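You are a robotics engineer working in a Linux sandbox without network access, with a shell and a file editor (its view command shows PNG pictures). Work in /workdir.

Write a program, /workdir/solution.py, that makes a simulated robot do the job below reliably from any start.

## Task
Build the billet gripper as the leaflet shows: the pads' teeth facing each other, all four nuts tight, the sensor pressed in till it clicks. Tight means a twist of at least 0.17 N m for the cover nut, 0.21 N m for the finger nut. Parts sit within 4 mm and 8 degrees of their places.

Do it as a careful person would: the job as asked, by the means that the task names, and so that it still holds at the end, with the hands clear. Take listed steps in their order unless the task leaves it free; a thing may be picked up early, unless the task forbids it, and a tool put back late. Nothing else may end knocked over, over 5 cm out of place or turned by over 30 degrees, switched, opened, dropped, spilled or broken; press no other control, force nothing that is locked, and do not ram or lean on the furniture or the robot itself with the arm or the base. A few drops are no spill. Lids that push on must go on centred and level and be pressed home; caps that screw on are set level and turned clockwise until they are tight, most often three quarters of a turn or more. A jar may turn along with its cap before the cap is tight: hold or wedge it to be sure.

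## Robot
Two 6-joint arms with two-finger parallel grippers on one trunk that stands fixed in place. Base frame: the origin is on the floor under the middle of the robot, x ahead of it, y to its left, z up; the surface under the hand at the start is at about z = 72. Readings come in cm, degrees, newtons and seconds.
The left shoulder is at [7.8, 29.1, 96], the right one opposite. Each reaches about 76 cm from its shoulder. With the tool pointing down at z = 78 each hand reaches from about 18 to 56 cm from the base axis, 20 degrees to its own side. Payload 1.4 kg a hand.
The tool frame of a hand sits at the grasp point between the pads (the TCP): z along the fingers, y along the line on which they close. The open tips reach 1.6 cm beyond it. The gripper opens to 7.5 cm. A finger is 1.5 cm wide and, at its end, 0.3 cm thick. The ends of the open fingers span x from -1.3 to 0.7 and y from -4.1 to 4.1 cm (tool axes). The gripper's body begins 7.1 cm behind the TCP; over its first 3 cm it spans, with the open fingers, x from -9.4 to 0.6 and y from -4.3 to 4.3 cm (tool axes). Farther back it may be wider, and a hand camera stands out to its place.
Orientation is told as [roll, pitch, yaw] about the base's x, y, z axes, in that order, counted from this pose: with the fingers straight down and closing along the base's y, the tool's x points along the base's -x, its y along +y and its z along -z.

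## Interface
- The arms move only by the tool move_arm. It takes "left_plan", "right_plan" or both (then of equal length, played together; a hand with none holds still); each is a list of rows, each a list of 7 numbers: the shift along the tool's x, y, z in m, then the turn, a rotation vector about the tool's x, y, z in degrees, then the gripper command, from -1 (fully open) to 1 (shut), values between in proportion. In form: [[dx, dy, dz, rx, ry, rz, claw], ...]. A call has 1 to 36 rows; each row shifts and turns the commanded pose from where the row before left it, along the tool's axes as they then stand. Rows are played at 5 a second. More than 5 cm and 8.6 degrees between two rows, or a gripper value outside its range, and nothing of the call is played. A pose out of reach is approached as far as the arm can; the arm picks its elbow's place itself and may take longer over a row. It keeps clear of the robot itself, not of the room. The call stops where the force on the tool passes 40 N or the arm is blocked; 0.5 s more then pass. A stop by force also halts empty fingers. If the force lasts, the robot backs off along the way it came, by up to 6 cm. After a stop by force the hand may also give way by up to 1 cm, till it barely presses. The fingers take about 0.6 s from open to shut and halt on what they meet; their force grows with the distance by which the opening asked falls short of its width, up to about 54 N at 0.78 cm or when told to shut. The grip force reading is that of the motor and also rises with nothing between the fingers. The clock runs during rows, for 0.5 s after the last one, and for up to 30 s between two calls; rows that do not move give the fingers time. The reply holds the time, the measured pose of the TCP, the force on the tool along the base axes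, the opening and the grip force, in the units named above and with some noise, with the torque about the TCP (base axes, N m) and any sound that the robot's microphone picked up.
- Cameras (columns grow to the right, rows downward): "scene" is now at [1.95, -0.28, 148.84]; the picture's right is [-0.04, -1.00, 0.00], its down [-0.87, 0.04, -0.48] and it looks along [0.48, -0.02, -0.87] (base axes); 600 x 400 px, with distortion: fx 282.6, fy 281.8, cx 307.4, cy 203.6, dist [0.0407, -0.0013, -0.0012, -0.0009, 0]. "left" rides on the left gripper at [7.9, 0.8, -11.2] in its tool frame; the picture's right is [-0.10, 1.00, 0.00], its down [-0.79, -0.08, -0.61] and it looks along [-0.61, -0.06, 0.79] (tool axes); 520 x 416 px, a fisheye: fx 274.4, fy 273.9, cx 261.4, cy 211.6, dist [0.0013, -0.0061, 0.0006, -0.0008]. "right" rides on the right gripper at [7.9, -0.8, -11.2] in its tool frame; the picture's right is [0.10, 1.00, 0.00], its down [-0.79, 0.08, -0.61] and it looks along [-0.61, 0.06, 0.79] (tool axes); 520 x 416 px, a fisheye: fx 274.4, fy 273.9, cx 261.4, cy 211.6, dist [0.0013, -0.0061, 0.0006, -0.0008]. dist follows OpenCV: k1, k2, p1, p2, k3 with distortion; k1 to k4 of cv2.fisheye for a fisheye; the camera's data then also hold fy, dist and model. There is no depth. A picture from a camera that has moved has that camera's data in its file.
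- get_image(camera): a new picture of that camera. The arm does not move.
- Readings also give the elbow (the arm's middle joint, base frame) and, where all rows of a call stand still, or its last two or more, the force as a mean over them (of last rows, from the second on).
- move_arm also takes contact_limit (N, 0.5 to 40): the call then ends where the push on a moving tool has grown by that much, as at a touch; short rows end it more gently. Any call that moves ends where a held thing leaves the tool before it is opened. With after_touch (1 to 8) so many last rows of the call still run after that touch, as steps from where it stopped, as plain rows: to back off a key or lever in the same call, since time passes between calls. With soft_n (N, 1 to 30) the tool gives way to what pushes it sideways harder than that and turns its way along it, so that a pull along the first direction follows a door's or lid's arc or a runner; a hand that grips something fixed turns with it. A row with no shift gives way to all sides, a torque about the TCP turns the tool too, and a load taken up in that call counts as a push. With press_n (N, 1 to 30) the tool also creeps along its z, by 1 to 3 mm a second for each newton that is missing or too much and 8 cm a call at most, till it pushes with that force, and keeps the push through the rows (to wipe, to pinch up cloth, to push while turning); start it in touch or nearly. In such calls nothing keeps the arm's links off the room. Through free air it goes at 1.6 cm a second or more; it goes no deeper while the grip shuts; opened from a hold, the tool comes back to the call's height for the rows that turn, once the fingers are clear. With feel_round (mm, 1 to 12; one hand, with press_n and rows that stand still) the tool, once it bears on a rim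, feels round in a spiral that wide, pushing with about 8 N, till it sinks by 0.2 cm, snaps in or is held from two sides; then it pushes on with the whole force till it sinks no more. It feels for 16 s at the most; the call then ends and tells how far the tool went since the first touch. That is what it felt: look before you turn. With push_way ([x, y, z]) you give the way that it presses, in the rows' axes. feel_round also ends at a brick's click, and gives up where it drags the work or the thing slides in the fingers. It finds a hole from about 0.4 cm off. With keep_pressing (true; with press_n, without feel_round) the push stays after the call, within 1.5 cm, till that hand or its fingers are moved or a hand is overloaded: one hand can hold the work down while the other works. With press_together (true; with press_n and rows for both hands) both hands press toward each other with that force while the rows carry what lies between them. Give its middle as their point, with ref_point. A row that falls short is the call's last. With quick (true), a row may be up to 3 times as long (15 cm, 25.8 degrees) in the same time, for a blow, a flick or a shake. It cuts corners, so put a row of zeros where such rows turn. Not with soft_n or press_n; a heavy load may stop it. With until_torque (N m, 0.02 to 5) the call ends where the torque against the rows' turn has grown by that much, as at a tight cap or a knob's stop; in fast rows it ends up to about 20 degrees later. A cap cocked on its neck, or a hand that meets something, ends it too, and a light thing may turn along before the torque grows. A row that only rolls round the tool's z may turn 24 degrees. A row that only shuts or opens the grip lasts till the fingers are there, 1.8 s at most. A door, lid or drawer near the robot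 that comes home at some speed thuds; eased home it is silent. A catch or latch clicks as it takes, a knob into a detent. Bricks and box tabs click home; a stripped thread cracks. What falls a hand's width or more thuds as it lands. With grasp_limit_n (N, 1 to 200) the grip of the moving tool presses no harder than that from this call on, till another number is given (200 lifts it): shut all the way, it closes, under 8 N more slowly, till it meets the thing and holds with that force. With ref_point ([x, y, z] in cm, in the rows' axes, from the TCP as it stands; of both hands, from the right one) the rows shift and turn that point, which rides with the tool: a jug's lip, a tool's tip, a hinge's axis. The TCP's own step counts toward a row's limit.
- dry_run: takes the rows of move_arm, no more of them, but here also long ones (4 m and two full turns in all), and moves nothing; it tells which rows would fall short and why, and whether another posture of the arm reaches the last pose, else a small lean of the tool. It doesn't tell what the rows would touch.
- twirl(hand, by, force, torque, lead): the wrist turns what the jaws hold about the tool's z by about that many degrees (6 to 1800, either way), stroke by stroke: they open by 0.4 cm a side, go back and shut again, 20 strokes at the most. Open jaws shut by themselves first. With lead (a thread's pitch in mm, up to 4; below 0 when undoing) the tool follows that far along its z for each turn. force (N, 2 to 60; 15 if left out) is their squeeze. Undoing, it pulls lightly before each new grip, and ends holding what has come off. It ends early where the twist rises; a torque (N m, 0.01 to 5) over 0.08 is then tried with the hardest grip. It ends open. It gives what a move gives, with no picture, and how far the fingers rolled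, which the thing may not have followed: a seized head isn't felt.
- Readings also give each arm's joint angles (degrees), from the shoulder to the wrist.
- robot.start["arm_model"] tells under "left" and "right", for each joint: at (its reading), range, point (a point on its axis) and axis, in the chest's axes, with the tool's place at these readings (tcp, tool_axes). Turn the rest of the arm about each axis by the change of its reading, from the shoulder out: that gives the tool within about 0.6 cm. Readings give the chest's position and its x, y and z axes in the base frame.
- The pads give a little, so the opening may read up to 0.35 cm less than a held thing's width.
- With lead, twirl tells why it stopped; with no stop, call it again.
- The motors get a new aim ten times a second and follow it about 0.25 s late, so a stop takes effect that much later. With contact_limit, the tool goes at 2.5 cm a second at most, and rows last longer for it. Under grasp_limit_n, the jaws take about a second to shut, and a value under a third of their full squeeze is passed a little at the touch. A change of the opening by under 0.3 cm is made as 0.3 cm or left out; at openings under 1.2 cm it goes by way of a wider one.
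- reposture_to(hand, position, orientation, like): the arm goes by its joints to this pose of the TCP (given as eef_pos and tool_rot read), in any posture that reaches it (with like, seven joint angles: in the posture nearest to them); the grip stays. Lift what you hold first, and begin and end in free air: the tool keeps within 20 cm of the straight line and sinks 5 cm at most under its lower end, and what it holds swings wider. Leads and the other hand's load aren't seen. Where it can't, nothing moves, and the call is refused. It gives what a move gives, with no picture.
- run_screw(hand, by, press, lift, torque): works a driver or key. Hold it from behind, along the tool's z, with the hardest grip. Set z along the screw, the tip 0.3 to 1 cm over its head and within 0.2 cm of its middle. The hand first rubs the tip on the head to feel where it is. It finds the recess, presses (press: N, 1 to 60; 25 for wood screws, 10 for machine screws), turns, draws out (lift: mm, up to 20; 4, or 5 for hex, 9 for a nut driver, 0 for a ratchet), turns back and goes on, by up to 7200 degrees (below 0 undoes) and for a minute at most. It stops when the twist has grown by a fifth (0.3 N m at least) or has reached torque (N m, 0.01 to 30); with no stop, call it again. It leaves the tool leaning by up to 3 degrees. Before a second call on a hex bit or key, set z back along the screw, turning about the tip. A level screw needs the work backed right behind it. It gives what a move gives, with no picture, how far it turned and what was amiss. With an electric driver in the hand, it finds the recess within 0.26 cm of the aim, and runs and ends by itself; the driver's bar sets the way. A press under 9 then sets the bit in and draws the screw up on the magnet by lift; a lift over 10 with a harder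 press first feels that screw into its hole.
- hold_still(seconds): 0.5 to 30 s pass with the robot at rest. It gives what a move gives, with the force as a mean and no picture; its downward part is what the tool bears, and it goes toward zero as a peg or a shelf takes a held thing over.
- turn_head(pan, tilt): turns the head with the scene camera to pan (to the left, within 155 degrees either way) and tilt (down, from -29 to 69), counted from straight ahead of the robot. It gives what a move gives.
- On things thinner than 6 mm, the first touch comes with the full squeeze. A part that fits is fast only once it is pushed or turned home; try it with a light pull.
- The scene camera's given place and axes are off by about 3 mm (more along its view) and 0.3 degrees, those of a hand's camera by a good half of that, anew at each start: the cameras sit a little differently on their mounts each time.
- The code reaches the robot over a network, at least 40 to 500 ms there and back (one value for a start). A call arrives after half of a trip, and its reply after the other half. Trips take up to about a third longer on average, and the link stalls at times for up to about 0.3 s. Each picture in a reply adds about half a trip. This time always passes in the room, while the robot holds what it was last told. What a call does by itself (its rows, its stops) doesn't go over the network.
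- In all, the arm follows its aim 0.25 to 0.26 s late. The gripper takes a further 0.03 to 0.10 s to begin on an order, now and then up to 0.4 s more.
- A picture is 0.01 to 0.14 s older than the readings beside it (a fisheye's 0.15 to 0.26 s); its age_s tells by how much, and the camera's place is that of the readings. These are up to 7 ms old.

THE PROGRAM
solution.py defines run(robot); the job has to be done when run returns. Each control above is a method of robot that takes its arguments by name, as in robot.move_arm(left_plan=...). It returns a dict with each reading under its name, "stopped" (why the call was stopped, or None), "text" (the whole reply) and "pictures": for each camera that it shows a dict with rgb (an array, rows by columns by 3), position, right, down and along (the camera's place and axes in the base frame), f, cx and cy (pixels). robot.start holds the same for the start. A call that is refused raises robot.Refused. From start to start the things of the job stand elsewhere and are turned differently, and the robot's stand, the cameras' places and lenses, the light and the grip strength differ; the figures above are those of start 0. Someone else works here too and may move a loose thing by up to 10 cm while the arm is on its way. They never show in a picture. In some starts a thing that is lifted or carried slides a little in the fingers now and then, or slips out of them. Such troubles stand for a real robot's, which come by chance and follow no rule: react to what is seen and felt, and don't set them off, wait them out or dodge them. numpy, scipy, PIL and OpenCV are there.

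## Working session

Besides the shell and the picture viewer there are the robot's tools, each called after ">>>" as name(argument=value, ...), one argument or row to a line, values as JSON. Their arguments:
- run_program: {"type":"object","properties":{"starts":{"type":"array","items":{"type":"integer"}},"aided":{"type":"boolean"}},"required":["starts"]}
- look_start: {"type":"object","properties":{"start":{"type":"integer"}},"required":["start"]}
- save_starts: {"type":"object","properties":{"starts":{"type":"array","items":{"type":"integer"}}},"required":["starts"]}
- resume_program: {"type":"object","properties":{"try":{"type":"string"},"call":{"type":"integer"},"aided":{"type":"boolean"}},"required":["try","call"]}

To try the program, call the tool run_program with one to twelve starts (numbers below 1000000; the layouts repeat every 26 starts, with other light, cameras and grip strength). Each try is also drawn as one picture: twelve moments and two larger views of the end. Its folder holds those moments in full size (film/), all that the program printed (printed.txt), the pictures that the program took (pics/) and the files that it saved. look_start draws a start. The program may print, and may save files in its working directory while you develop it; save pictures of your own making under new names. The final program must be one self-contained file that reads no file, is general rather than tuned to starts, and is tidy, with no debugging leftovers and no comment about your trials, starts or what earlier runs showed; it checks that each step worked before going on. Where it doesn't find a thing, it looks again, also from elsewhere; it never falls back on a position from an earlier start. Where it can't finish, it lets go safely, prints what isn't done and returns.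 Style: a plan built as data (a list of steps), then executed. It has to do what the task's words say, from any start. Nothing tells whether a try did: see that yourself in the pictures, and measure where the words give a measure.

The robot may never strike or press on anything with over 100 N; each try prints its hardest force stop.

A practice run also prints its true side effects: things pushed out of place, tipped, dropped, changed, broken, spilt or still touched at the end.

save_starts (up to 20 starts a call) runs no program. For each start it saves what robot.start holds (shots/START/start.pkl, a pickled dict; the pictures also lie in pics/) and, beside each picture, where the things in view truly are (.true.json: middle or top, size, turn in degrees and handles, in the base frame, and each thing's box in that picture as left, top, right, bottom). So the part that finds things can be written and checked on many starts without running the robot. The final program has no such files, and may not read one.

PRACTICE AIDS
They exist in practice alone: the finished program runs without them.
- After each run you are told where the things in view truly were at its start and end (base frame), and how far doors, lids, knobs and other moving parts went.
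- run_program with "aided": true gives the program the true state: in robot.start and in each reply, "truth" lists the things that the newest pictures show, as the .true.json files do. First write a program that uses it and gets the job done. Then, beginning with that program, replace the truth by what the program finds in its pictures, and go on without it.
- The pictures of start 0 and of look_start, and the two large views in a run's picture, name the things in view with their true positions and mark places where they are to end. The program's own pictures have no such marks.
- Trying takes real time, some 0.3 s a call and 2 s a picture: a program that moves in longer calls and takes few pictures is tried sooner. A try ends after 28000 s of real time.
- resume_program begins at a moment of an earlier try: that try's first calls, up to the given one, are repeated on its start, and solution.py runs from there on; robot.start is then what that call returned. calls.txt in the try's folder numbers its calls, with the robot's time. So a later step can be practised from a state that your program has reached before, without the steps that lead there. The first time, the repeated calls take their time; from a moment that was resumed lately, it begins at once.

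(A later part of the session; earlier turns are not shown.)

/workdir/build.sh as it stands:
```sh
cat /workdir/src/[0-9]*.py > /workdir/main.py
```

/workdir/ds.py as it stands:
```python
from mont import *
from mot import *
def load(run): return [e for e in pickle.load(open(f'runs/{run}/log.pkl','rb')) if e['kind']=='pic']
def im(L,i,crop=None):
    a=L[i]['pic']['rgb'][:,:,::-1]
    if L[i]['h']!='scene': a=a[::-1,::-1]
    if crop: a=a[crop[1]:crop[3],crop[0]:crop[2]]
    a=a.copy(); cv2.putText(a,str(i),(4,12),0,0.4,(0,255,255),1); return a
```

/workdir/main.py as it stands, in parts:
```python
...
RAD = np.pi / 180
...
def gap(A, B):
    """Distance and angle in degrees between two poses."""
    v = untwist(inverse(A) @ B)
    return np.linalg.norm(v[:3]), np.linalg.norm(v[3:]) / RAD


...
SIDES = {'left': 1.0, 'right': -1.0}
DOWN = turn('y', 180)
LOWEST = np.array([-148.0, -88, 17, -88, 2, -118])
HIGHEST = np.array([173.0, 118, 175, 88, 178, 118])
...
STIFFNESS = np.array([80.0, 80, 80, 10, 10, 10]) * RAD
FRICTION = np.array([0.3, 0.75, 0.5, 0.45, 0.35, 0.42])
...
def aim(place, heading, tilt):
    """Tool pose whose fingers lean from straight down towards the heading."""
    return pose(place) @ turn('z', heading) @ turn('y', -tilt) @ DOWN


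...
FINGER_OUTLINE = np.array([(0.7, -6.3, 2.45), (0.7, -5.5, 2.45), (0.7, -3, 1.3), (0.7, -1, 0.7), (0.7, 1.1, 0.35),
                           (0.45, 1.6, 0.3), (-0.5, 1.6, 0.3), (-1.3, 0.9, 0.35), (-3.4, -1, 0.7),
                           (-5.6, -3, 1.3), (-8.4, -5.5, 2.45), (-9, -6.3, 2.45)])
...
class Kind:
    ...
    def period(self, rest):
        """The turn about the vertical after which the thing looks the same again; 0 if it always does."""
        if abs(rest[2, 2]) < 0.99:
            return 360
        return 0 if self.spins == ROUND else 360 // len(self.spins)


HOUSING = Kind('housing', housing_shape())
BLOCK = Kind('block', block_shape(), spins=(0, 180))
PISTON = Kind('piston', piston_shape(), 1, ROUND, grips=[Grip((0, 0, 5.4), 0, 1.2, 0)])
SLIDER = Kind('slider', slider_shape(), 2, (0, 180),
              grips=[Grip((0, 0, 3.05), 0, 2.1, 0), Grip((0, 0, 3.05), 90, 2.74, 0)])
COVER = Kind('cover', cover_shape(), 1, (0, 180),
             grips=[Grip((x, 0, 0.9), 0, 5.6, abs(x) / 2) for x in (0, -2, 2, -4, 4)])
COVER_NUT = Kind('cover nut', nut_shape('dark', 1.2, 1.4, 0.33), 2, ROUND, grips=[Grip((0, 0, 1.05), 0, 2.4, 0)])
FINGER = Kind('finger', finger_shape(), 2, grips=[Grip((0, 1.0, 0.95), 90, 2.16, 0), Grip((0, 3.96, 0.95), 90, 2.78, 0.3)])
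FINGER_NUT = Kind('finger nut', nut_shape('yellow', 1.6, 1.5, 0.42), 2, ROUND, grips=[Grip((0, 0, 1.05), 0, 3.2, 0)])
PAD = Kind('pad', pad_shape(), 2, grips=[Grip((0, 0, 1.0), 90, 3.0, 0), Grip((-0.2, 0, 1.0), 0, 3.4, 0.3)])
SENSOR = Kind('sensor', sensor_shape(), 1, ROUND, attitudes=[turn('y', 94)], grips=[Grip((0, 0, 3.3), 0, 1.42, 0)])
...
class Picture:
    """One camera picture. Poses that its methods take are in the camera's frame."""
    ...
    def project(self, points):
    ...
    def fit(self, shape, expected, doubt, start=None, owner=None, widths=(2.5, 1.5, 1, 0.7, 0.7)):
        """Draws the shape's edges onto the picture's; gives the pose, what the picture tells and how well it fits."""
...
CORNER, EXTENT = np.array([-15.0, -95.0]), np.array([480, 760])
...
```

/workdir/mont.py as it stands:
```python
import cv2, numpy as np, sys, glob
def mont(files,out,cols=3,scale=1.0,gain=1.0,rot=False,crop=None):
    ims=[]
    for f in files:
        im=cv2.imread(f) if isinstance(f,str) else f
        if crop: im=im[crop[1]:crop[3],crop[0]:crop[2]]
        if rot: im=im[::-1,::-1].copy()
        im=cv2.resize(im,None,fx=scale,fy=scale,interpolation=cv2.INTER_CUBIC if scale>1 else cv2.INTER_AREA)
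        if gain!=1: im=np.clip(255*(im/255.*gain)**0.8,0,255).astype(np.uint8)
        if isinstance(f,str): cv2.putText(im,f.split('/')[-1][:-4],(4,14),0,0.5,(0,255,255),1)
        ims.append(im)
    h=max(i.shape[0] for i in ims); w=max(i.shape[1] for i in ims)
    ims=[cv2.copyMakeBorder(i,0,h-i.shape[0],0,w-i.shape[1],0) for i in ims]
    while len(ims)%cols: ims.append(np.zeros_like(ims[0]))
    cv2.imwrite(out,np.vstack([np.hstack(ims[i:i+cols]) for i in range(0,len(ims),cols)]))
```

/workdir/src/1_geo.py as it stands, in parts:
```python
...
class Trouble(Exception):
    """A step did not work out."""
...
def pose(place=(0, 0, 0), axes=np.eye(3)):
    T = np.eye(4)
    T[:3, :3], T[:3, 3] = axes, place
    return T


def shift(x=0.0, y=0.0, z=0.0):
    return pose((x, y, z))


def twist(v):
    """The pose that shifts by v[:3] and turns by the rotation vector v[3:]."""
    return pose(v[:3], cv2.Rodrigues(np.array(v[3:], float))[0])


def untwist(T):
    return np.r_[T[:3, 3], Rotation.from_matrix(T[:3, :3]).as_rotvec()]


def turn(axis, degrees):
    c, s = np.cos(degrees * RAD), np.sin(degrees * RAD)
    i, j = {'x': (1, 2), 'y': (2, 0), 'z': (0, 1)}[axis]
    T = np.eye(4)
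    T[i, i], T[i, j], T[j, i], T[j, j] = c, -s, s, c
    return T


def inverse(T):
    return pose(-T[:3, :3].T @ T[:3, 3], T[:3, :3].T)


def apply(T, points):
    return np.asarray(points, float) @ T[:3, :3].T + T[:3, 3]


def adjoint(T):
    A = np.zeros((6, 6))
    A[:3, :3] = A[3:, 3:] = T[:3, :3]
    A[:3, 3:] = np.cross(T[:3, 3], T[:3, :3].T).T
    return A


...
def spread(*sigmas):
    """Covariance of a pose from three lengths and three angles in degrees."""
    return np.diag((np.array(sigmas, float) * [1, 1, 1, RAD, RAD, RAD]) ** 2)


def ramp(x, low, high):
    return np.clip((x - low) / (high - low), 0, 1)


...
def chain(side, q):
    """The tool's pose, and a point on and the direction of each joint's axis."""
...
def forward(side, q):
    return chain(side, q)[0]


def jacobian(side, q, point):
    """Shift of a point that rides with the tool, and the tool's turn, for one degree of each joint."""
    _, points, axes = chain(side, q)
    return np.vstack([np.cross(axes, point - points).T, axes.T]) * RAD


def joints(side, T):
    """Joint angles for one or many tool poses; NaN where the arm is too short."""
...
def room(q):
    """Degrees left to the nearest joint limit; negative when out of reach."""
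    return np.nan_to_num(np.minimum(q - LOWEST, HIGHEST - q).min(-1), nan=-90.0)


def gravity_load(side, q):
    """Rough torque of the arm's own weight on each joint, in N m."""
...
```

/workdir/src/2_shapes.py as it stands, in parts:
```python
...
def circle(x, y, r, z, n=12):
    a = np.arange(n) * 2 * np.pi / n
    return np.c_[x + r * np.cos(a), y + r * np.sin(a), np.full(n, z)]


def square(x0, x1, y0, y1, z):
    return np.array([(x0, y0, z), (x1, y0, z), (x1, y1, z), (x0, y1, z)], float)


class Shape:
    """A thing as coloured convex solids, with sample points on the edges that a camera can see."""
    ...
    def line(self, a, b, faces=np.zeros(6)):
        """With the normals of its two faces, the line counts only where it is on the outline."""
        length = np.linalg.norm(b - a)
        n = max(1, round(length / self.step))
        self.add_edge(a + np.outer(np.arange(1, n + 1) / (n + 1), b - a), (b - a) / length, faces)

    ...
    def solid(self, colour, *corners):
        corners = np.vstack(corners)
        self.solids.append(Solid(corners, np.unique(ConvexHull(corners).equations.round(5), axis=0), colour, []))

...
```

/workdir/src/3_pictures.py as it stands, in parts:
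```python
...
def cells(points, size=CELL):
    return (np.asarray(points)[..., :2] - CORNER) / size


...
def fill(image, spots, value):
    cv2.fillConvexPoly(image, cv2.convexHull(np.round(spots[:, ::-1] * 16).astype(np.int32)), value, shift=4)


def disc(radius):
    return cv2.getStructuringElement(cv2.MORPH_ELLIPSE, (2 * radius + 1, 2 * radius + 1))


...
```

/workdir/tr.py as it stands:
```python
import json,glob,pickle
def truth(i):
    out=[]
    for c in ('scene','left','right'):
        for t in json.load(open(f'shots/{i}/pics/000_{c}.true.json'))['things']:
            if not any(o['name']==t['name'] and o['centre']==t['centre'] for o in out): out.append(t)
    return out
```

```bash
cd /workdir; cat > src/4_state.py <<'E'

# ---------------------------------------------------------------- what is known

class Thing:
    """One thing. While a hand holds it, its pose is counted in that hand's tool frame."""

    def __init__(self, kind, T, slot):
        self.kind, self.pose, self.slot = kind, T, slot
        self.holder, self.fitted, self.score = None, False, 1.0

    def world(self):
        return self.pose if self.holder is None else self.holder.tool() @ self.pose

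    def centre(self):
        return apply(self.world(), self.kind.middle)


class Knowledge:
    """A Kalman filter over the errors of the arms and cameras and the poses of the things."""

    # Per arm: joint offsets, sag under load, backlash, errors that pass with the posture, camera mount.
    OFFSET, SAG, PLAY, PASSING, MOUNT = (slice(k, k + 6) for k in range(0, 30, 6))
    ARM_SIGMAS = np.array([[1, 1, 1.5, 2, 2, 2], [0, 0.08, 0.08, 0.3, 0.3, 0.1], [0.2, 0.08, 0.08, 0.1, 0.1, 0.1],
                           [0.05, 0.04, 0.04, 0.08, 0.08, 0.08], [0.17, 0.17, 0.17, 0.003, 0.003, 0.003]])
    HEAD = slice(60, 66)
    SIZE = 66 + 6 * 24

    def __init__(self):
        self.errors, self.doubt, self.things = np.zeros(self.SIZE), np.zeros((self.SIZE, self.SIZE)), []
        self.doubt[:60, :60] = np.diag(np.tile(self.ARM_SIGMAS.ravel(), 2) ** 2)
        self.head_moved()

    def redefine(self, slot, J, noise):
        """From now on the slot's error is J times the old errors, plus noise."""
        rows = J @ self.doubt
        self.doubt[slot], self.doubt[:, slot] = rows, rows.T
        self.doubt[slot, slot] = rows @ J.T + noise

    def pick(self, slot, factor=np.eye(6)):
        J = np.zeros((6, self.SIZE))
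        J[:, slot] = factor
        return J

    def head_moved(self):
        self.errors[self.HEAD] = 0
        self.redefine(self.HEAD, np.zeros((6, self.SIZE)), spread(0.3, 0.3, 0.5, 0.3, 0.3, 0.3))

    def arm_moved(self, arm, change):
        slot = slice(arm.slot.start + self.PASSING.start, arm.slot.start + self.PASSING.stop)
        kept = np.exp(-np.abs(change) / 15 - np.abs(change).sum() / 90)
        self.errors[slot] *= kept
        self.redefine(slot, self.pick(slot, np.diag(kept)), np.diag((1 - kept ** 2) * self.ARM_SIGMAS[3] ** 2))

    def tool(self, arm):
        """The true tool pose, and its twist in the base frame for each error."""
        T, points, axes = chain(arm.side, arm.true_joints())
        J = np.zeros((6, self.SIZE))
        J[:, arm.slot][:, :24] = np.vstack([np.cross(points, axes).T, axes.T]) * RAD @ arm.error_terms()
        return T, J

    def camera(self, arm, picture):
        if arm is None:
            T = picture.told @ twist(self.errors[self.HEAD])
            return T, self.pick(self.HEAD, adjoint(T))
        T, J = self.tool(arm)
        T = T @ arm.mount @ twist(self.errors[arm.slot][self.MOUNT])
        J[:, arm.slot][:, self.MOUNT] = adjoint(T)
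        return T, J

    def frame(self, thing):
        T, J = (np.eye(4), 0) if thing.holder is None else self.tool(thing.holder)
        T = T @ thing.pose
        return T, J + self.pick(thing.slot, adjoint(T))

    def add(self, kind, T):
        used = {thing.slot.start for thing in self.things}
        start = next(k for k in range(self.HEAD.stop, self.SIZE, 6) if k not in used)
        self.things.append(Thing(kind, T, slice(start, start + 6)))
        return self.things[-1]

    def lay(self, thing, T, noise, support=None):
        """The thing stands at T, give or take the noise in level axes, on the same table as the support."""
        thing.holder, thing.pose = None, T
        level = adjoint(inverse(T) @ pose(apply(T, thing.kind.middle)))
        J = np.zeros((6, self.SIZE))
        if support is not None:
            J = adjoint(inverse(T)) @ self.frame(support)[1] if thing.fitted \
                else self.pick(support.slot, level @ np.diag([0, 0, 1, 0, 0, 0]))
        self.redefine(thing.slot, J, level @ noise @ level.T)

    def hold(self, thing, arm, T, noise):
        """The thing is at T in the tool's frame, give or take the noise about the fingertips."""
        thing.holder, thing.pose = arm, T
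        about = adjoint(inverse(T) @ shift(z=TIP))
        self.redefine(thing.slot, np.zeros((6, self.SIZE)), about @ noise @ about.T)

    def expect(self, arm, picture, thing):
        """Where the camera should see the thing, how that hangs on the errors, and how sure it is."""
        camera, camera_J = self.camera(arm, picture)
        T, J = self.frame(thing)
        H = adjoint(inverse(T)) @ (J - camera_J)
        seen = inverse(camera) @ T
        middle = apply(seen, thing.kind.middle)
        bias = spread(*[2e-4 * np.linalg.norm(middle)] * 3, *[1.5 / thing.kind.size.max()] * 3)
        bias[:3, :3] += np.outer(middle, middle) * (0.012 / thing.kind.size.max() ** 0.5) ** 2
        about = adjoint(inverse(seen) @ pose(middle))
        return seen, H, H @ self.doubt @ H.T + about @ bias @ about.T

    def learn(self, expected, H, doubt, fit):
        gain = self.doubt @ H.T @ np.linalg.inv(doubt)
        change = gain @ untwist(inverse(expected) @ fit.pose)
        self.doubt -= gain @ (doubt - np.linalg.inv(np.linalg.inv(doubt) + fit.told)) @ gain.T
        self.doubt = (self.doubt + self.doubt.T) / 2
        self.errors[:self.HEAD.stop] += change[:self.HEAD.stop]
        for thing in self.things:
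            thing.pose = thing.pose @ twist(change[thing.slot])


# ---------------------------------------------------------------- arms

TIP = 0.95
WIDEST = 7.5


def read_pose(place, angles):
    return pose(place, Rotation.from_euler('xyz', angles, degrees=True).as_matrix()) @ DOWN


class Arm:
    """One arm. It keeps track of the commanded joints, since the soft joints rest off their command."""

    def __init__(self, robot, name, knowledge):
        self.robot, self.name, self.side, self.knowledge = robot, name, SIDES[name], knowledge
        self.slot = slice(0, 30) if name == 'left' else slice(30, 60)
        self.q, self.load, self.claw, self.mount = None, None, -1.0, None
        self.note(robot.start)
        self.command = self.q

    def note(self, reply):
        self.reply = reply
        self.told = read_pose(reply[self.name + '_eef_pos'], reply[self.name + '_tool_rot'])
        q = joints(self.side, self.told)
        if not np.isfinite(q).all():
            q = np.delete(np.array(reply[self.name + '_joint angles'], float), 2)
        if self.q is not None:
            self.knowledge.arm_moved(self, q - self.q)
        self.q, self.opening = q, reply[self.name + '_opening']

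    def error_terms(self, q=None):
        """How the joints' errors follow from the filter's, as the arm stands or at rest in another posture."""
        lag = self.command - self.q if q is None else np.zeros(6)
        load = gravity_load(self.side, self.q if q is None else q) - STIFFNESS * lag
        return np.hstack([np.eye(6), np.diag(load), np.diag(np.tanh(lag / 0.2)), np.eye(6)])

    def error(self, q=None):
        return self.error_terms(q) @ self.knowledge.errors[self.slot][:24]

    def true_joints(self):
        return self.q + self.error()

    def tool(self):
        return forward(self.side, self.true_joints())

    def reading_for(self, T):
        """The joint readings at which the tool truly has this pose."""
        q = joints(self.side, T)
        return q - self.error(q) if np.isfinite(q).all() else q

    def room_at(self, tools):
        return room(joints(self.side, tools) - self.knowledge.errors[self.slot][Knowledge.OFFSET])

    def resync(self):
        """Makes the command known again after the robot has changed it, by setting it to the reading."""
        try:
            self.note(self.robot.reposture_to(hand=self.name, position=list(self.reply[self.name + '_eef_pos']),
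                                              orientation=list(self.reply[self.name + '_tool_rot'])))
        except self.robot.Refused:
            pass
        self.command = self.q

    def play(self, *commands, pace=1.0, wait=0, **options):
        """Moves through joint commands in a straight line from each to the next; tells why it stopped, if it did."""
        poses = [forward(self.side, self.command)]
        for command in commands:
            command = np.clip(command, LOWEST, HIGHEST)
            _, _, axes = chain(self.side, command)
            change = command - self.command
            steps = 1
            while True:
                stretch = [forward(self.side, self.command + change * k / steps) for k in range(steps + 1)]
                worst = max(max(np.divide(gap(a, b), (4.5, 8.0))) for a, b in zip(stretch, stretch[1:])) / pace
                if worst <= 1:
                    break
                steps = int(steps * worst) + 1
            poses += stretch[1:]
            self.command = command
        poses += poses[-1:] * wait
        rows = [[*map(float, untwist(inverse(a) @ b) / [100, 100, 100, RAD, RAD, RAD]), self.claw]
                for a, b in zip(poses, poses[1:])]
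        for first in range(0, len(rows), 36):
            self.note(self.robot.move_arm(**{self.name + '_plan': rows[first:first + 36]}, **options))
            if self.reply['stopped']:
                why = self.reply['stopped']
                self.resync()
                return why
        return None

    def lead(self, goal, start=None):
        """The command that brings the readings to the goal against the joints' friction."""
        change = goal - (self.q if start is None else start)
        return goal + FRICTION * np.clip(change / 0.15, -1, 1)

    def set_jaws(self, opening, **options):
        self.claw = float(np.clip(1 - 2 * opening / WIDEST, -1, 1))
        return self.play(wait=4, **options)

    def miss(self, goal, point):
        """The shift of a point of the tool, and the turn, that are still needed to reach a tool pose."""
        tool = self.tool()
        return np.r_[apply(goal, point) - apply(tool, point), untwist(goal @ inverse(tool))[3:]]

    def settle(self, goal, point=(0, 0, TIP), within=(0.08, 0.12, 1.0), tries=5):
        """Brings a point of the tool to its place, leaving the stiff large joints alone where the wrist will do."""
        scale = np.array([within[0], within[0], within[1], *[within[2] * RAD] * 3])
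        for _ in range(tries):
            miss = self.miss(goal, point) / scale
            if np.abs(miss).max() < 1:
                return True
            J = jacobian(self.side, self.true_joints(), apply(self.tool(), point)) / scale[:, None]
            options = []
            for used in ([3, 4], [3, 4, 5], [1, 3, 4], [1, 3, 4, 5], [0, 1, 3, 4, 5], [1, 2, 3, 4, 5], range(6)):
                change = np.zeros(6)
                change[used] = np.linalg.lstsq(J[:, used], miss, rcond=None)[0]
                options.append((np.sum((miss - J @ change) ** 2) + 0.02 * np.sum(J[:, used] ** 2), change))
            change = min(options, key=lambda option: option[0])[1]
            moving = np.linalg.norm(J * change, axis=0) > 0.4
            if self.play(np.where(moving, self.q + change + FRICTION * np.sign(change), self.command), pace=0.4):
                return False
        return np.abs(self.miss(goal, point) / scale).max() < 1

    def glide(self, goal, pace=0.5, **options):
        """Moves the tool along a straight line."""
        start = self.tool()
        way = np.r_[goal[:3, 3] - start[:3, 3], untwist(inverse(start) @ goal)[3:]]
        steps = 1 + int(max(np.divide(gap(start, goal), (4.0, 7.0))) / pace)
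        readings = [self.q] + [self.reading_for(pose(way[:3] * k) @ start @ twist(np.r_[0, 0, 0, way[3:] * k]))
                               for k in np.arange(1, steps + 1) / steps]
        if not np.isfinite(readings).all():
            raise Trouble('a straight move is out of reach')
        return self.play(*(self.lead(b, a) for a, b in zip(readings, readings[1:])), **options)

    def links(self, q=None):
        """Points along the arm from the shoulder to the fingertips."""
        tool, points, _ = chain(self.side, self.true_joints() if q is None else q)
        return np.vstack([points[1:5], apply(tool, [(-4.4, 0, -8), (0, 0, 0), (7.9, 0, -11.2)])])

    def shape(self):
        """The arm above the gripper, coarsely, in the base frame."""
        s, cube = Shape(), np.vstack([square(-1, 1, -1, 1, -1), square(-1, 1, -1, 1, 1)])
        ends = self.links()
        for a, b, half in ((0, 1, 5), (1, 2, 5), (2, 3, 4), (3, 4, 3.5), (4, 6, 2)):
            s.solid('dark', ends[a] + half * cube, ends[b] + half * cube)
        return s

E
cat > src/5_plan.py <<'E'

# ---------------------------------------------------------------- obstacles and grasps

def hand_points():
    """Points on the hand as x, y, z and the side of the finger that carries them; those near the tips first."""
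    tips, rest = [], []
    for a, b in zip(FINGER_OUTLINE, FINGER_OUTLINE[1:]):
        near = min(a[1], b[1]) >= -3
        for x, z, thick in np.linspace(a, b, 2 + int(np.hypot(*(b - a)[:2]) / (0.4 if near else 1.2)))[1:]:
            (tips if near else rest).extend((x, side * y, z, side) for side in (1, -1) for y in (0, thick))
    rest += [(x, y, -6.3, 0) for x in np.linspace(-9.4, 0.7, 7) for y in np.linspace(-5.2, 5.2, 7)]
    rest += [(x, y, -9.5, 0) for x in (-9.4, -4.4, 0.7) for y in (-5.2, 0, 5.2)]
    rest += [(x, y, z, 0) for z in (-12, -15, -18, -21) for x, y, _ in circle(-4.4, 0, 3.6, 0, 8)]
    rest += [(x, y, z, 0) for x in (6.4, 9.4) for y in (-2.1, 0, 2.1) for z in (-9.7, -12.7)]
    rest += [(x, 0, -11, 0) for x in (1.5, 3, 4.5)]
    return np.array(tips + rest), len(tips)


HAND, TIP_POINTS = hand_points()


class Obstacles:
    """A height map of what stands on the table, and the robot's own shelf above it."""

    CELL = 0.2

    def __init__(self, things, wall, level):
        self.heights = np.full((EXTENT * CELL / self.CELL).astype(int), level, np.float32)
        solids = [apply(thing.pose, solid.corners) for thing in things for solid in thing.kind.shape.solids]
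        for corners in sorted(solids, key=lambda corners: corners[:, 2].max()):
            fill(self.heights, cells(corners, self.CELL), float(corners[:, 2].max()))
        for corners in wall:
            fill(self.heights, cells(corners, self.CELL), float(corners[:, 2].max()))
        self.grown = {}

    def above(self, points, margin):
        """How far each point is over whatever lies within the margin of it."""
        if margin not in self.grown:
            self.grown[margin] = cv2.dilate(self.heights, disc(round(margin / self.CELL)))
        i, j = np.moveaxis(np.clip(np.round(cells(points, self.CELL)).astype(int), 0, np.array(self.heights.shape) - 1), -1, 0)
        x, y, z = np.moveaxis(points, -1, 0)
        shelf = (x < 14.5 + margin) & (np.abs(y) < 42 + margin) & (z > 87 - margin) & (z < 93 + margin)
        return np.where(shelf, -9, z - self.grown[margin][i, j])

    def clearance(self, tools, openings, margin=0.2, carried=np.zeros((0, 3))):
        """The least height of the hand, and of what it carries, over the obstacles, for each tool pose."""
        R, p = np.swapaxes(tools[:, :3, :3], 1, 2), tools[:, None, :3, 3]
        points = HAND[:, :3] @ R + p + HAND[:, 3:] * R[:, None, 1] * np.reshape(openings, (-1, 1, 1)) / 2
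        least = np.minimum(self.above(points[:, :TIP_POINTS], margin).min(1),
                           self.above(points[:, TIP_POINTS:], margin + 0.8).min(1) - 0.6)
        return np.minimum(least, self.above(carried @ R + p, margin).min(1, initial=99))


Grasp = namedtuple('Grasp', 'tool width cost')
Stop = namedtuple('Stop', 'thing tool opening')
Carry = namedtuple('Carry', 'cost arm grasp source target final')
HOVER = 6.0


def grasps(kind):
    """All tool poses, in the thing's frame, in which it may be held."""
    leans = range(-30, 61, 5) if all(rest[2, 2] > 0.99 for rest in kind.rests) else range(-180, 180, 5)
    return [Grasp(pose(grip.point) @ turn('z', grip.across) @ aim((0, 0, 0), flip, lean) @ shift(z=-TIP), grip.width, grip.cost)
            for grip in kind.grips for flip in ((0,) if len(kind.spins) > 1 else (0, 180)) for lean in leans]


def tilt_of(tools):
    return np.arctan2(-tools[..., 2, 0], -tools[..., 2, 2]) / RAD


def posture_cost(arm, tools, lift):
    """How awkward these tool poses are for an arm; infinite where they, or the poses above them, are out of reach."""
    q = joints(arm.side, tools)
    left = np.minimum(arm.room_at(tools), arm.room_at(shift(z=lift) @ tools))
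    cost = ((tilt_of(tools) - 15) / 35) ** 2 + 2 * ramp(q[..., 2], 55, 20) ** 2 + ((q[..., 4] - 90) / 45) ** 2 \
        + (q[..., 5] / 130) ** 2 + 2 * ramp(left, 10, 2) ** 2
    return np.where(left > 2, cost, np.inf)


def site_costs(kind, sites, arm, options, obstacles, lift):
    """For each pose of the thing and each grasp: the cost, the best equivalent pose's turn, and the jaws' opening."""
    spins = np.array([turn('z', spin) for spin in kind.spins])
    tools = np.array(sites)[:, None, None] @ spins @ np.array([grasp.tool for grasp in options])[:, None]
    cost = np.full(tools.shape[:3], np.inf)
    level = (np.abs(tools[..., 2, 1]) < 0.1) & (tilt_of(tools) > -41) & (tilt_of(tools) < 76)
    cost[level] = posture_cost(arm, tools[level], lift)
    widths = np.broadcast_to(np.array([grasp.width for grasp in options])[:, None], cost.shape)
    openings, todo = np.zeros(cost.shape), np.isfinite(cost)
    todo[todo] = obstacles.clearance(shift(z=lift) @ tools[todo], widths[todo] + 1.6) > 0.1
    cost[~todo] = np.inf
    for slack, margin, extra in ((1.6, 0.6, 0), (1.6, 0.2, 0.4), (0.9, 0.2, 1.2)):
        free = todo.copy()
        free[todo] = obstacles.clearance(tools[todo], widths[todo] + slack, margin) > 0.08
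        cost[free] += extra
        openings[free] = widths[free] + slack
        todo &= ~free
    cost[todo] = np.inf
    best = cost.argmin(2)[..., None]
    return (np.take_along_axis(cost, best, 2)[..., 0] + [grasp.cost for grasp in options], spins[best[..., 0]],
            np.take_along_axis(openings, best, 2)[..., 0])


def plan_carry(kind, source, seat, rise, relays, arms, obstacles, favourite=None):
    """The first carry of the cheapest way to the seat, straight or by setting the thing down in between."""
    options, sites = grasps(kind), [source] + relays
    tables = [site_costs(kind, sites, arm, options, obstacles, 3.0) for arm in arms]
    seats = [site_costs(kind, [seat], arm, options, obstacles, rise + 0.5) for arm in arms]
    costs, direct = np.array([table[0] for table in tables]), np.array([2 * table[0][0] for table in seats])
    onward, stops = direct, np.zeros(direct.shape, int)
    for _ in range(3 if relays else 0):
        from_site = (costs + onward[:, None]).min((0, 2)) + 3
        by_relay = (costs + from_site[:, None])[:, 1:]
        stops = np.where(by_relay.min(1) < direct, 1 + by_relay.argmin(1), 0)
        onward = np.minimum(direct, by_relay.min(1))
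    total = costs[:, 0] + onward - np.array([[0.7 * (arm is favourite)] for arm in arms])
    a, g = np.unravel_index(total.argmin(), total.shape)
    if not np.isfinite(total[a, g]):
        return None

    def stop(table, site, k):
        T = site @ table[1][k, g]
        return Stop(T, T @ options[g].tool, table[2][k, g])

    k = stops[a, g]
    return Carry(total[a, g], arms[a], options[g], stop(tables[a], source, 0),
                 stop(tables[a], sites[k], k) if k else stop(seats[a], seat, 0), k == 0)

E
sh build.sh; python t6.py $(seq 0 25) | grep housing
```

```text
0 housing [(np.float64(0.8), [51.3, -0.8], 0)]
1 housing [(np.float64(0.59), [50.8, 4.1], 0)]
2 housing [(np.float64(0.82), [50.8, 9.1], 0), (np.float64(0.32), [93.5, 20.8], -7)]
3 housing [(np.float64(0.82), [55.8, 3.9], 0), (np.float64(0.32), [79.9, 21.4], -18)]
4 housing [(np.float64(0.8), [56.0, -5.5], 0)]
5 housing [(np.float64(0.82), [56.0, 14.5], 0)]
6 housing [(np.float64(0.83), [50.7, 8.9], 0), (np.float64(0.37), [75.2, 25.0], -18)]
7 housing [(np.float64(0.76), [51.1, -0.7], 0)]
8 housing [(np.float64(0.83), [56.0, 14.4], -1)]
9 housing [(np.float64(0.83), [56.0, 3.6], 0)]
10 housing [(np.float64(0.79), [46.0, -39.5], -45)]
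11 housing [(np.float64(0.82), [51.6, -6.1], 0)]
12 housing [(np.float64(0.83), [50.4, 9.3], 0)]
13 housing [(np.float64(0.78), [50.0, 13.7], 0)]
14 housing [(np.float64(0.82), [50.9, 14.2], 0)]
15 housing [(np.float64(0.8), [51.3, 14.6], 0)]
16 housing [(np.float64(0.66), [52.8, -33.1], -45)]
17 housing [(np.float64(0.82), [50.8, 8.7], 0)]
18 housing [(np.float64(0.7), [60.5, -1.0], 0)]
19 housing [(np.float64(0.79), [50.6, 14.1], 0)]
20 housing [(np.float64(0.72), [51.0, 3.6], 0)]
21 housing [(np.float64(0.55), [56.2, -1.1], 0)]
22 housing [(np.float64(0.74), [51.1, 9.5], 0)]
23 housing [(np.float64(0.82), [52.3, 14.6], 0)]
24 housing [(np.float64(0.82), [51.0, 4.4], 0)]
25 housing [(np.float64(0.77), [49.7, -8.3], -45)]
```

```bash
cd /workdir; cat > t7.py <<'E'
import pickle,sys,json,time
from main import *
from tr import truth
NM={'wedge piston':PISTON,'cover plate':COVER,'jaw slider':SLIDER,'gripper finger':FINGER,'toothed pad':PAD,'cover nut':COVER_NUT,'finger nut':FINGER_NUT,'jaw sensor':SENSOR}
H=pickle.load(open('H.pkl','rb'))
def at(x,y,z,a): return shift(x,y,z)@turn('z',a)
SEATS=[(PISTON,at(0,0,2.6,0),4.4)]+[(SLIDER,at(0,g*3.95,4.45,90),2.4) for g in(1,-1)]+[(COVER,at(0,0,6.46,90),4)]+[(COVER_NUT,at(0,g*8.62,7.46,0),1.5) for g in(1,-1)]+[(FINGER,at(-3.96,g*3.95,7.5,-90),3) for g in(1,-1)]+[(FINGER_NUT,at(0,g*3.95,9,0),1.5) for g in(1,-1)]+[(PAD,at(-7.655,g*3.54,8.05,-90*g),1.6) for g in(1,-1)]+[(SENSOR,at(-4.09,-8.22,4.08,0),2.2)]
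class R: pass
for i in map(int,sys.argv[1:]):
    r=R(); r.start=pickle.load(open(f'shots/{i}/start.pkl','rb')); K=Knowledge(); arms=[Arm(r,n,K) for n in SIDES]
    h=H[i].copy(); h[2,3]=72; K.add(HOUSING,h); K.add(BLOCK,h@shift(-4.3,-33)); t0=time.time()
    for t in truth(i):
        if t['name'] in NM: k=NM[t['name']]; K.add(k,at(*t['centre'][:2],72,t['yaw']-90*(k is SENSOR))@k.rests[0])
    out=[]
    for k,S,rise in SEATS:
        c=[t for t in K.things if t.kind is k and not t.fitted]
        if not c: out.append(k.name+' unseen'); K.add(k,h@S).fitted=True; continue
        t=c[0]; ob=Obstacles([o for o in K.things if o is not t],[],72)
        p=plan_carry(k,t.pose,h@S,rise,[],arms,ob)
        if p is None or p.cost>7:
            sp=[apply(h,(x,y,0)) for x in(-14,-22) for y in(-24,-12,0,12,24)]+[apply(h,(0,y,0)) for y in(-24,24)]
            rel=[at(*s,a)@k.rests[0] for s in sp for a in (range(0,k.period(k.rests[0]),20) or [0])]
            p=plan_carry(k,t.pose,h@S,rise,rel,arms,ob)
        if p is None:
            a=[site_costs(k,[t.pose],a,grasps(k),ob,3)[0].min() for a in arms]; b=[site_costs(k,[h@S],a,grasps(k),ob,rise+.5)[0].min() for a in arms]
            out.append('**%s NONE src %.1f seat %.1f**'%(k.name,min(a),min(b)))
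        else: out.append('%s%s%s%.0f/%.0f'%(k.name[0]+k.name[-1],p.arm.name[0].upper(),'' if p.final else '~',tilt_of(p.source.tool),p.cost))
        t.pose=h@S; t.fitted=True
    print(i,' '.join(out),'%.0fs'%(time.time()-t0))
E
python t7.py $(seq 0 25)
```

```text
0 pnL20/0 srR25/1 **slider NONE src inf seat 0.1** crL25/2 ctR30/1 ctR15/0 frL~10/4 frL25/1 ftR25/0 ftR15/0 pdL15/0 pdR~15/4 **sensor NONE src 0.4 seat 0.5** 2s
1 pnL15/0 srL10/1 srL25/1 **cover NONE src inf seat 0.4** ctL15/0 ctR15/0 frL~10/4 frL15/1 ftR30/1 ftR30/1 pdR~15/4 pdR10/0 **sensor NONE src 0.2 seat 0.5** 3s
2 pnL20/0 srR~35/4 srR30/2 crL10/1 ctL35/2 ctL20/0 frL5/2 frL~10/4 ftL20/0 ftR35/1 pdL30/2 pdR~15/3 **sensor NONE src 0.4 seat 0.5** 2s
3 pnL25/0 **slider NONE src inf seat 0.1** srR45/3 crL35/4 ctL20/0 ctR25/0 frL15/1 frL~40/7 ftL25/1 ftR30/1 pdR~25/5 pdR15/0 **sensor NONE src inf seat 0.5** 2s
4 pnL35/1 srR30/1 srR20/1 crL~10/6 ctL25/0 ctR20/0 **finger NONE src inf seat 0.2** frR15/0 ftR30/1 ftR35/1 **pad NONE src inf seat 0.1** pdR~45/6 **sensor NONE src 0.1 seat 0.5** 3s
5 pnL20/0 srL15/0 srR~50/6 crL20/2 ctL15/0 ctR35/1 frL15/0 frL15/1 ftL50/3 ftL20/0 pdL15/0 pdR~10/4 **sensor NONE src inf seat 0.5** 1s
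6 pnL15/0 **slider NONE src inf seat 0.0** srR30/1 crL10/1 ctL20/0 ctR20/0 frL15/0 frL25/1 ftL15/0 ftL15/0 pdR~20/5 pdR15/0 **sensor NONE src inf seat 0.6** 2s
7 pnL20/0 srL15/1 srR15/1 crL30/2 ctR30/1 ctR15/0 frL10/1 frR10/1 ftR25/0 ftR15/0 **pad NONE src inf seat 0.1** pdR~20/4 **sensor NONE src 0.3 seat 0.5** 2s
8 pnL20/0 srR~30/4 srR50/6 **cover NONE src inf seat 0.8** ctR~50/5 ctL30/2 frL10/0 frL15/1 ftL20/0 ftL30/1 pdL15/0 pdL45/3 **sensor NONE src 0.3 seat 0.5** 2s
9 pnL25/0 **slider NONE src inf seat 0.2** srR45/4 crL35/4 ctL40/2 ctR25/0 **finger NONE src inf seat 0.1** frL~10/4 ftR40/2 ftR30/1 pdR~10/4 pdL15/1 **sensor NONE src 0.4 seat 0.5** 3s
10 pnR20/0 srR15/0 srR10/1 crR~45/10 ctR15/0 ctR15/0 frR~20/5 frR10/0 ftR15/0 ftR15/0 pdR10/1 pdR-5/3 **sensor NONE src inf seat 0.5** 2s
11 pnR15/0 srR20/0 srR15/0 crL35/3 ctL20/0 ctR15/0 frL~10/4 frL~10/4 ftR20/0 ftR20/0 pdR10/0 pdR~10/4 **sensor NONE src 0.4 seat 0.5** 2s
12 pnL15/0 srL10/1 srR30/2 crL15/1 ctR45/3 ctR20/0 frL10/0 frL~10/4 ftL35/1 ftR25/0 pdR35/2 pdL20/0 **sensor NONE src inf seat 0.5** 1s
13 pnL15/0 srL55/5 srR35/3 crL10/1 ctL50/3 ctL20/0 frR~15/4 frL5/1 ftL15/0 ftL30/1 pdL10/1 pdR~25/4 **sensor NONE src 1.8 seat 0.5** 2s
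14 pnL15/0 srL15/0 srR40/3 crL10/1 ctL15/0 ctR30/1 frL~10/4 frL~30/6 ftL20/0 ftR35/1 pdR45/5 pdL15/0 **sensor NONE src 0.8 seat 0.5** 2s
15 pnL15/0 **slider NONE src inf seat 0.0** srL35/2 crL10/1 ctL30/1 ctL40/3 frL10/0 frL10/1 **finger nut NONE src inf seat 0.0** ftL30/1 pdL~10/4 pdL15/0 **sensor NONE src 0.3 seat 0.5** 2s
16 pnR15/0 srR10/0 srR25/2 crR~45/10 ctR20/0 ctR15/0 frL~45/6 frR40/4 ftR15/0 ftR15/0 pdR10/1 pdR-20/4 **sensor NONE src 0.1 seat 0.5** 1s
17 pnL35/1 srL35/4 srL25/1 crL10/1 ctL15/0 ctR35/1 frL10/1 frL15/0 ftR35/1 ftR25/0 pdR30/2 pdL45/5 **sensor NONE src inf seat 0.6** 1s
18 pnR35/1 srR45/4 srR35/2 **cover NONE src 0.1 seat inf** ctR45/3 **cover nut NONE src inf seat 0.2** frL30/2 frL40/4 **finger nut NONE src inf seat 0.4** ftR35/1 pdR~10/4 pdR25/1 **sensor NONE src inf seat 0.5** 2s
19 pnL15/0 srL30/3 srR40/3 crL15/1 **cover nut NONE src inf seat 0.0** ctL15/0 frL10/0 frL~10/4 ftL35/2 ftL15/0 pdR~10/3 pdL10/0 **sensor NONE src 0.1 seat 0.5** 2s
20 pnR35/1 srL15/0 **slider NONE src inf seat 0.2** crL35/3 ctL15/0 ctR15/0 frL10/1 frL~25/4 ftR30/1 ftR35/1 pdR20/1 **pad NONE src inf seat 0.1** **sensor NONE src 0.2 seat 0.5** 2s
21 pnR30/1 srR35/2 srR25/1 crL45/5 ctR40/2 ctR20/0 frL~10/5 frL~10/4 ftR35/1 ftR25/0 pdR~15/4 pdR10/1 **sensor NONE src 0.3 seat 0.5** 2s
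22 pnL15/0 srL10/1 srR30/2 crL10/1 ctR45/3 ctL20/0 frR~10/4 **finger NONE src inf seat 0.1** ftL20/0 ftL15/0 pdR~20/3 pdR15/1 **sensor NONE src 0.6 seat 0.6** 2s
23 pnL35/1 srL20/2 srR45/5 crL15/1 ctL15/0 ctL15/0 frL10/0 frL~10/4 ftL15/0 ftL35/1 pdR~10/4 pdR30/2 **sensor NONE src 0.3 seat 0.5** 2s
24 pnL15/0 srL15/0 srL20/1 **cover NONE src inf seat 0.4** ctL15/0 **cover nut NONE src inf seat 0.0** frL15/0 frL10/2 ftR30/1 ftL20/0 pdR20/1 pdR10/0 **sensor NONE src 0.1 seat 0.5** 2s
25 pnR15/0 srR15/0 srR15/0 **cover NONE src inf seat 0.0** **cover nut NONE src inf seat 0.1** ctR15/0 frL~30/5 frL~10/4 ftR20/0 ftR5/1 pdR-10/4 pdR~-25/8 **sensor NONE src 0.1 seat 0.4** 3s
```

```bash
cd /workdir; cat > t8.py <<'E'
from main import *
from ds import load,mont
L=load('007_start0'); ims=[]
for i in (5,7,9,11):
    e=L[i]; p=Picture(e['pic']); T=inverse(p.told)@read_pose(e['r']['left_eef_pos'],e['r']['left_tool_rot'])
    P=HAND[:,:3]+HAND[:,3:]*[0,3.75,0]
    a=np.clip(255*(p.rgb[:,:,::-1]/255*2)**.8,0,255).astype(np.uint8); a=cv2.resize(a,None,fx=1.8,fy=1.8,interpolation=cv2.INTER_CUBIC)
    for u in p.project(apply(T,P)): cv2.circle(a,tuple(((u+.5)*1.8).astype(int)),1,(0,0,255),-1)
    cv2.circle(a,tuple(((p.project(apply(T,[[7.9,.8,-11.2]]))[0]+.5)*1.8).astype(int)),3,(0,255,0),-1)
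    ims.append(a[::-1,::-1].copy())
mont(ims,'v/a.png',cols=2)
E
python t8.py
```

```text
(no output)
```

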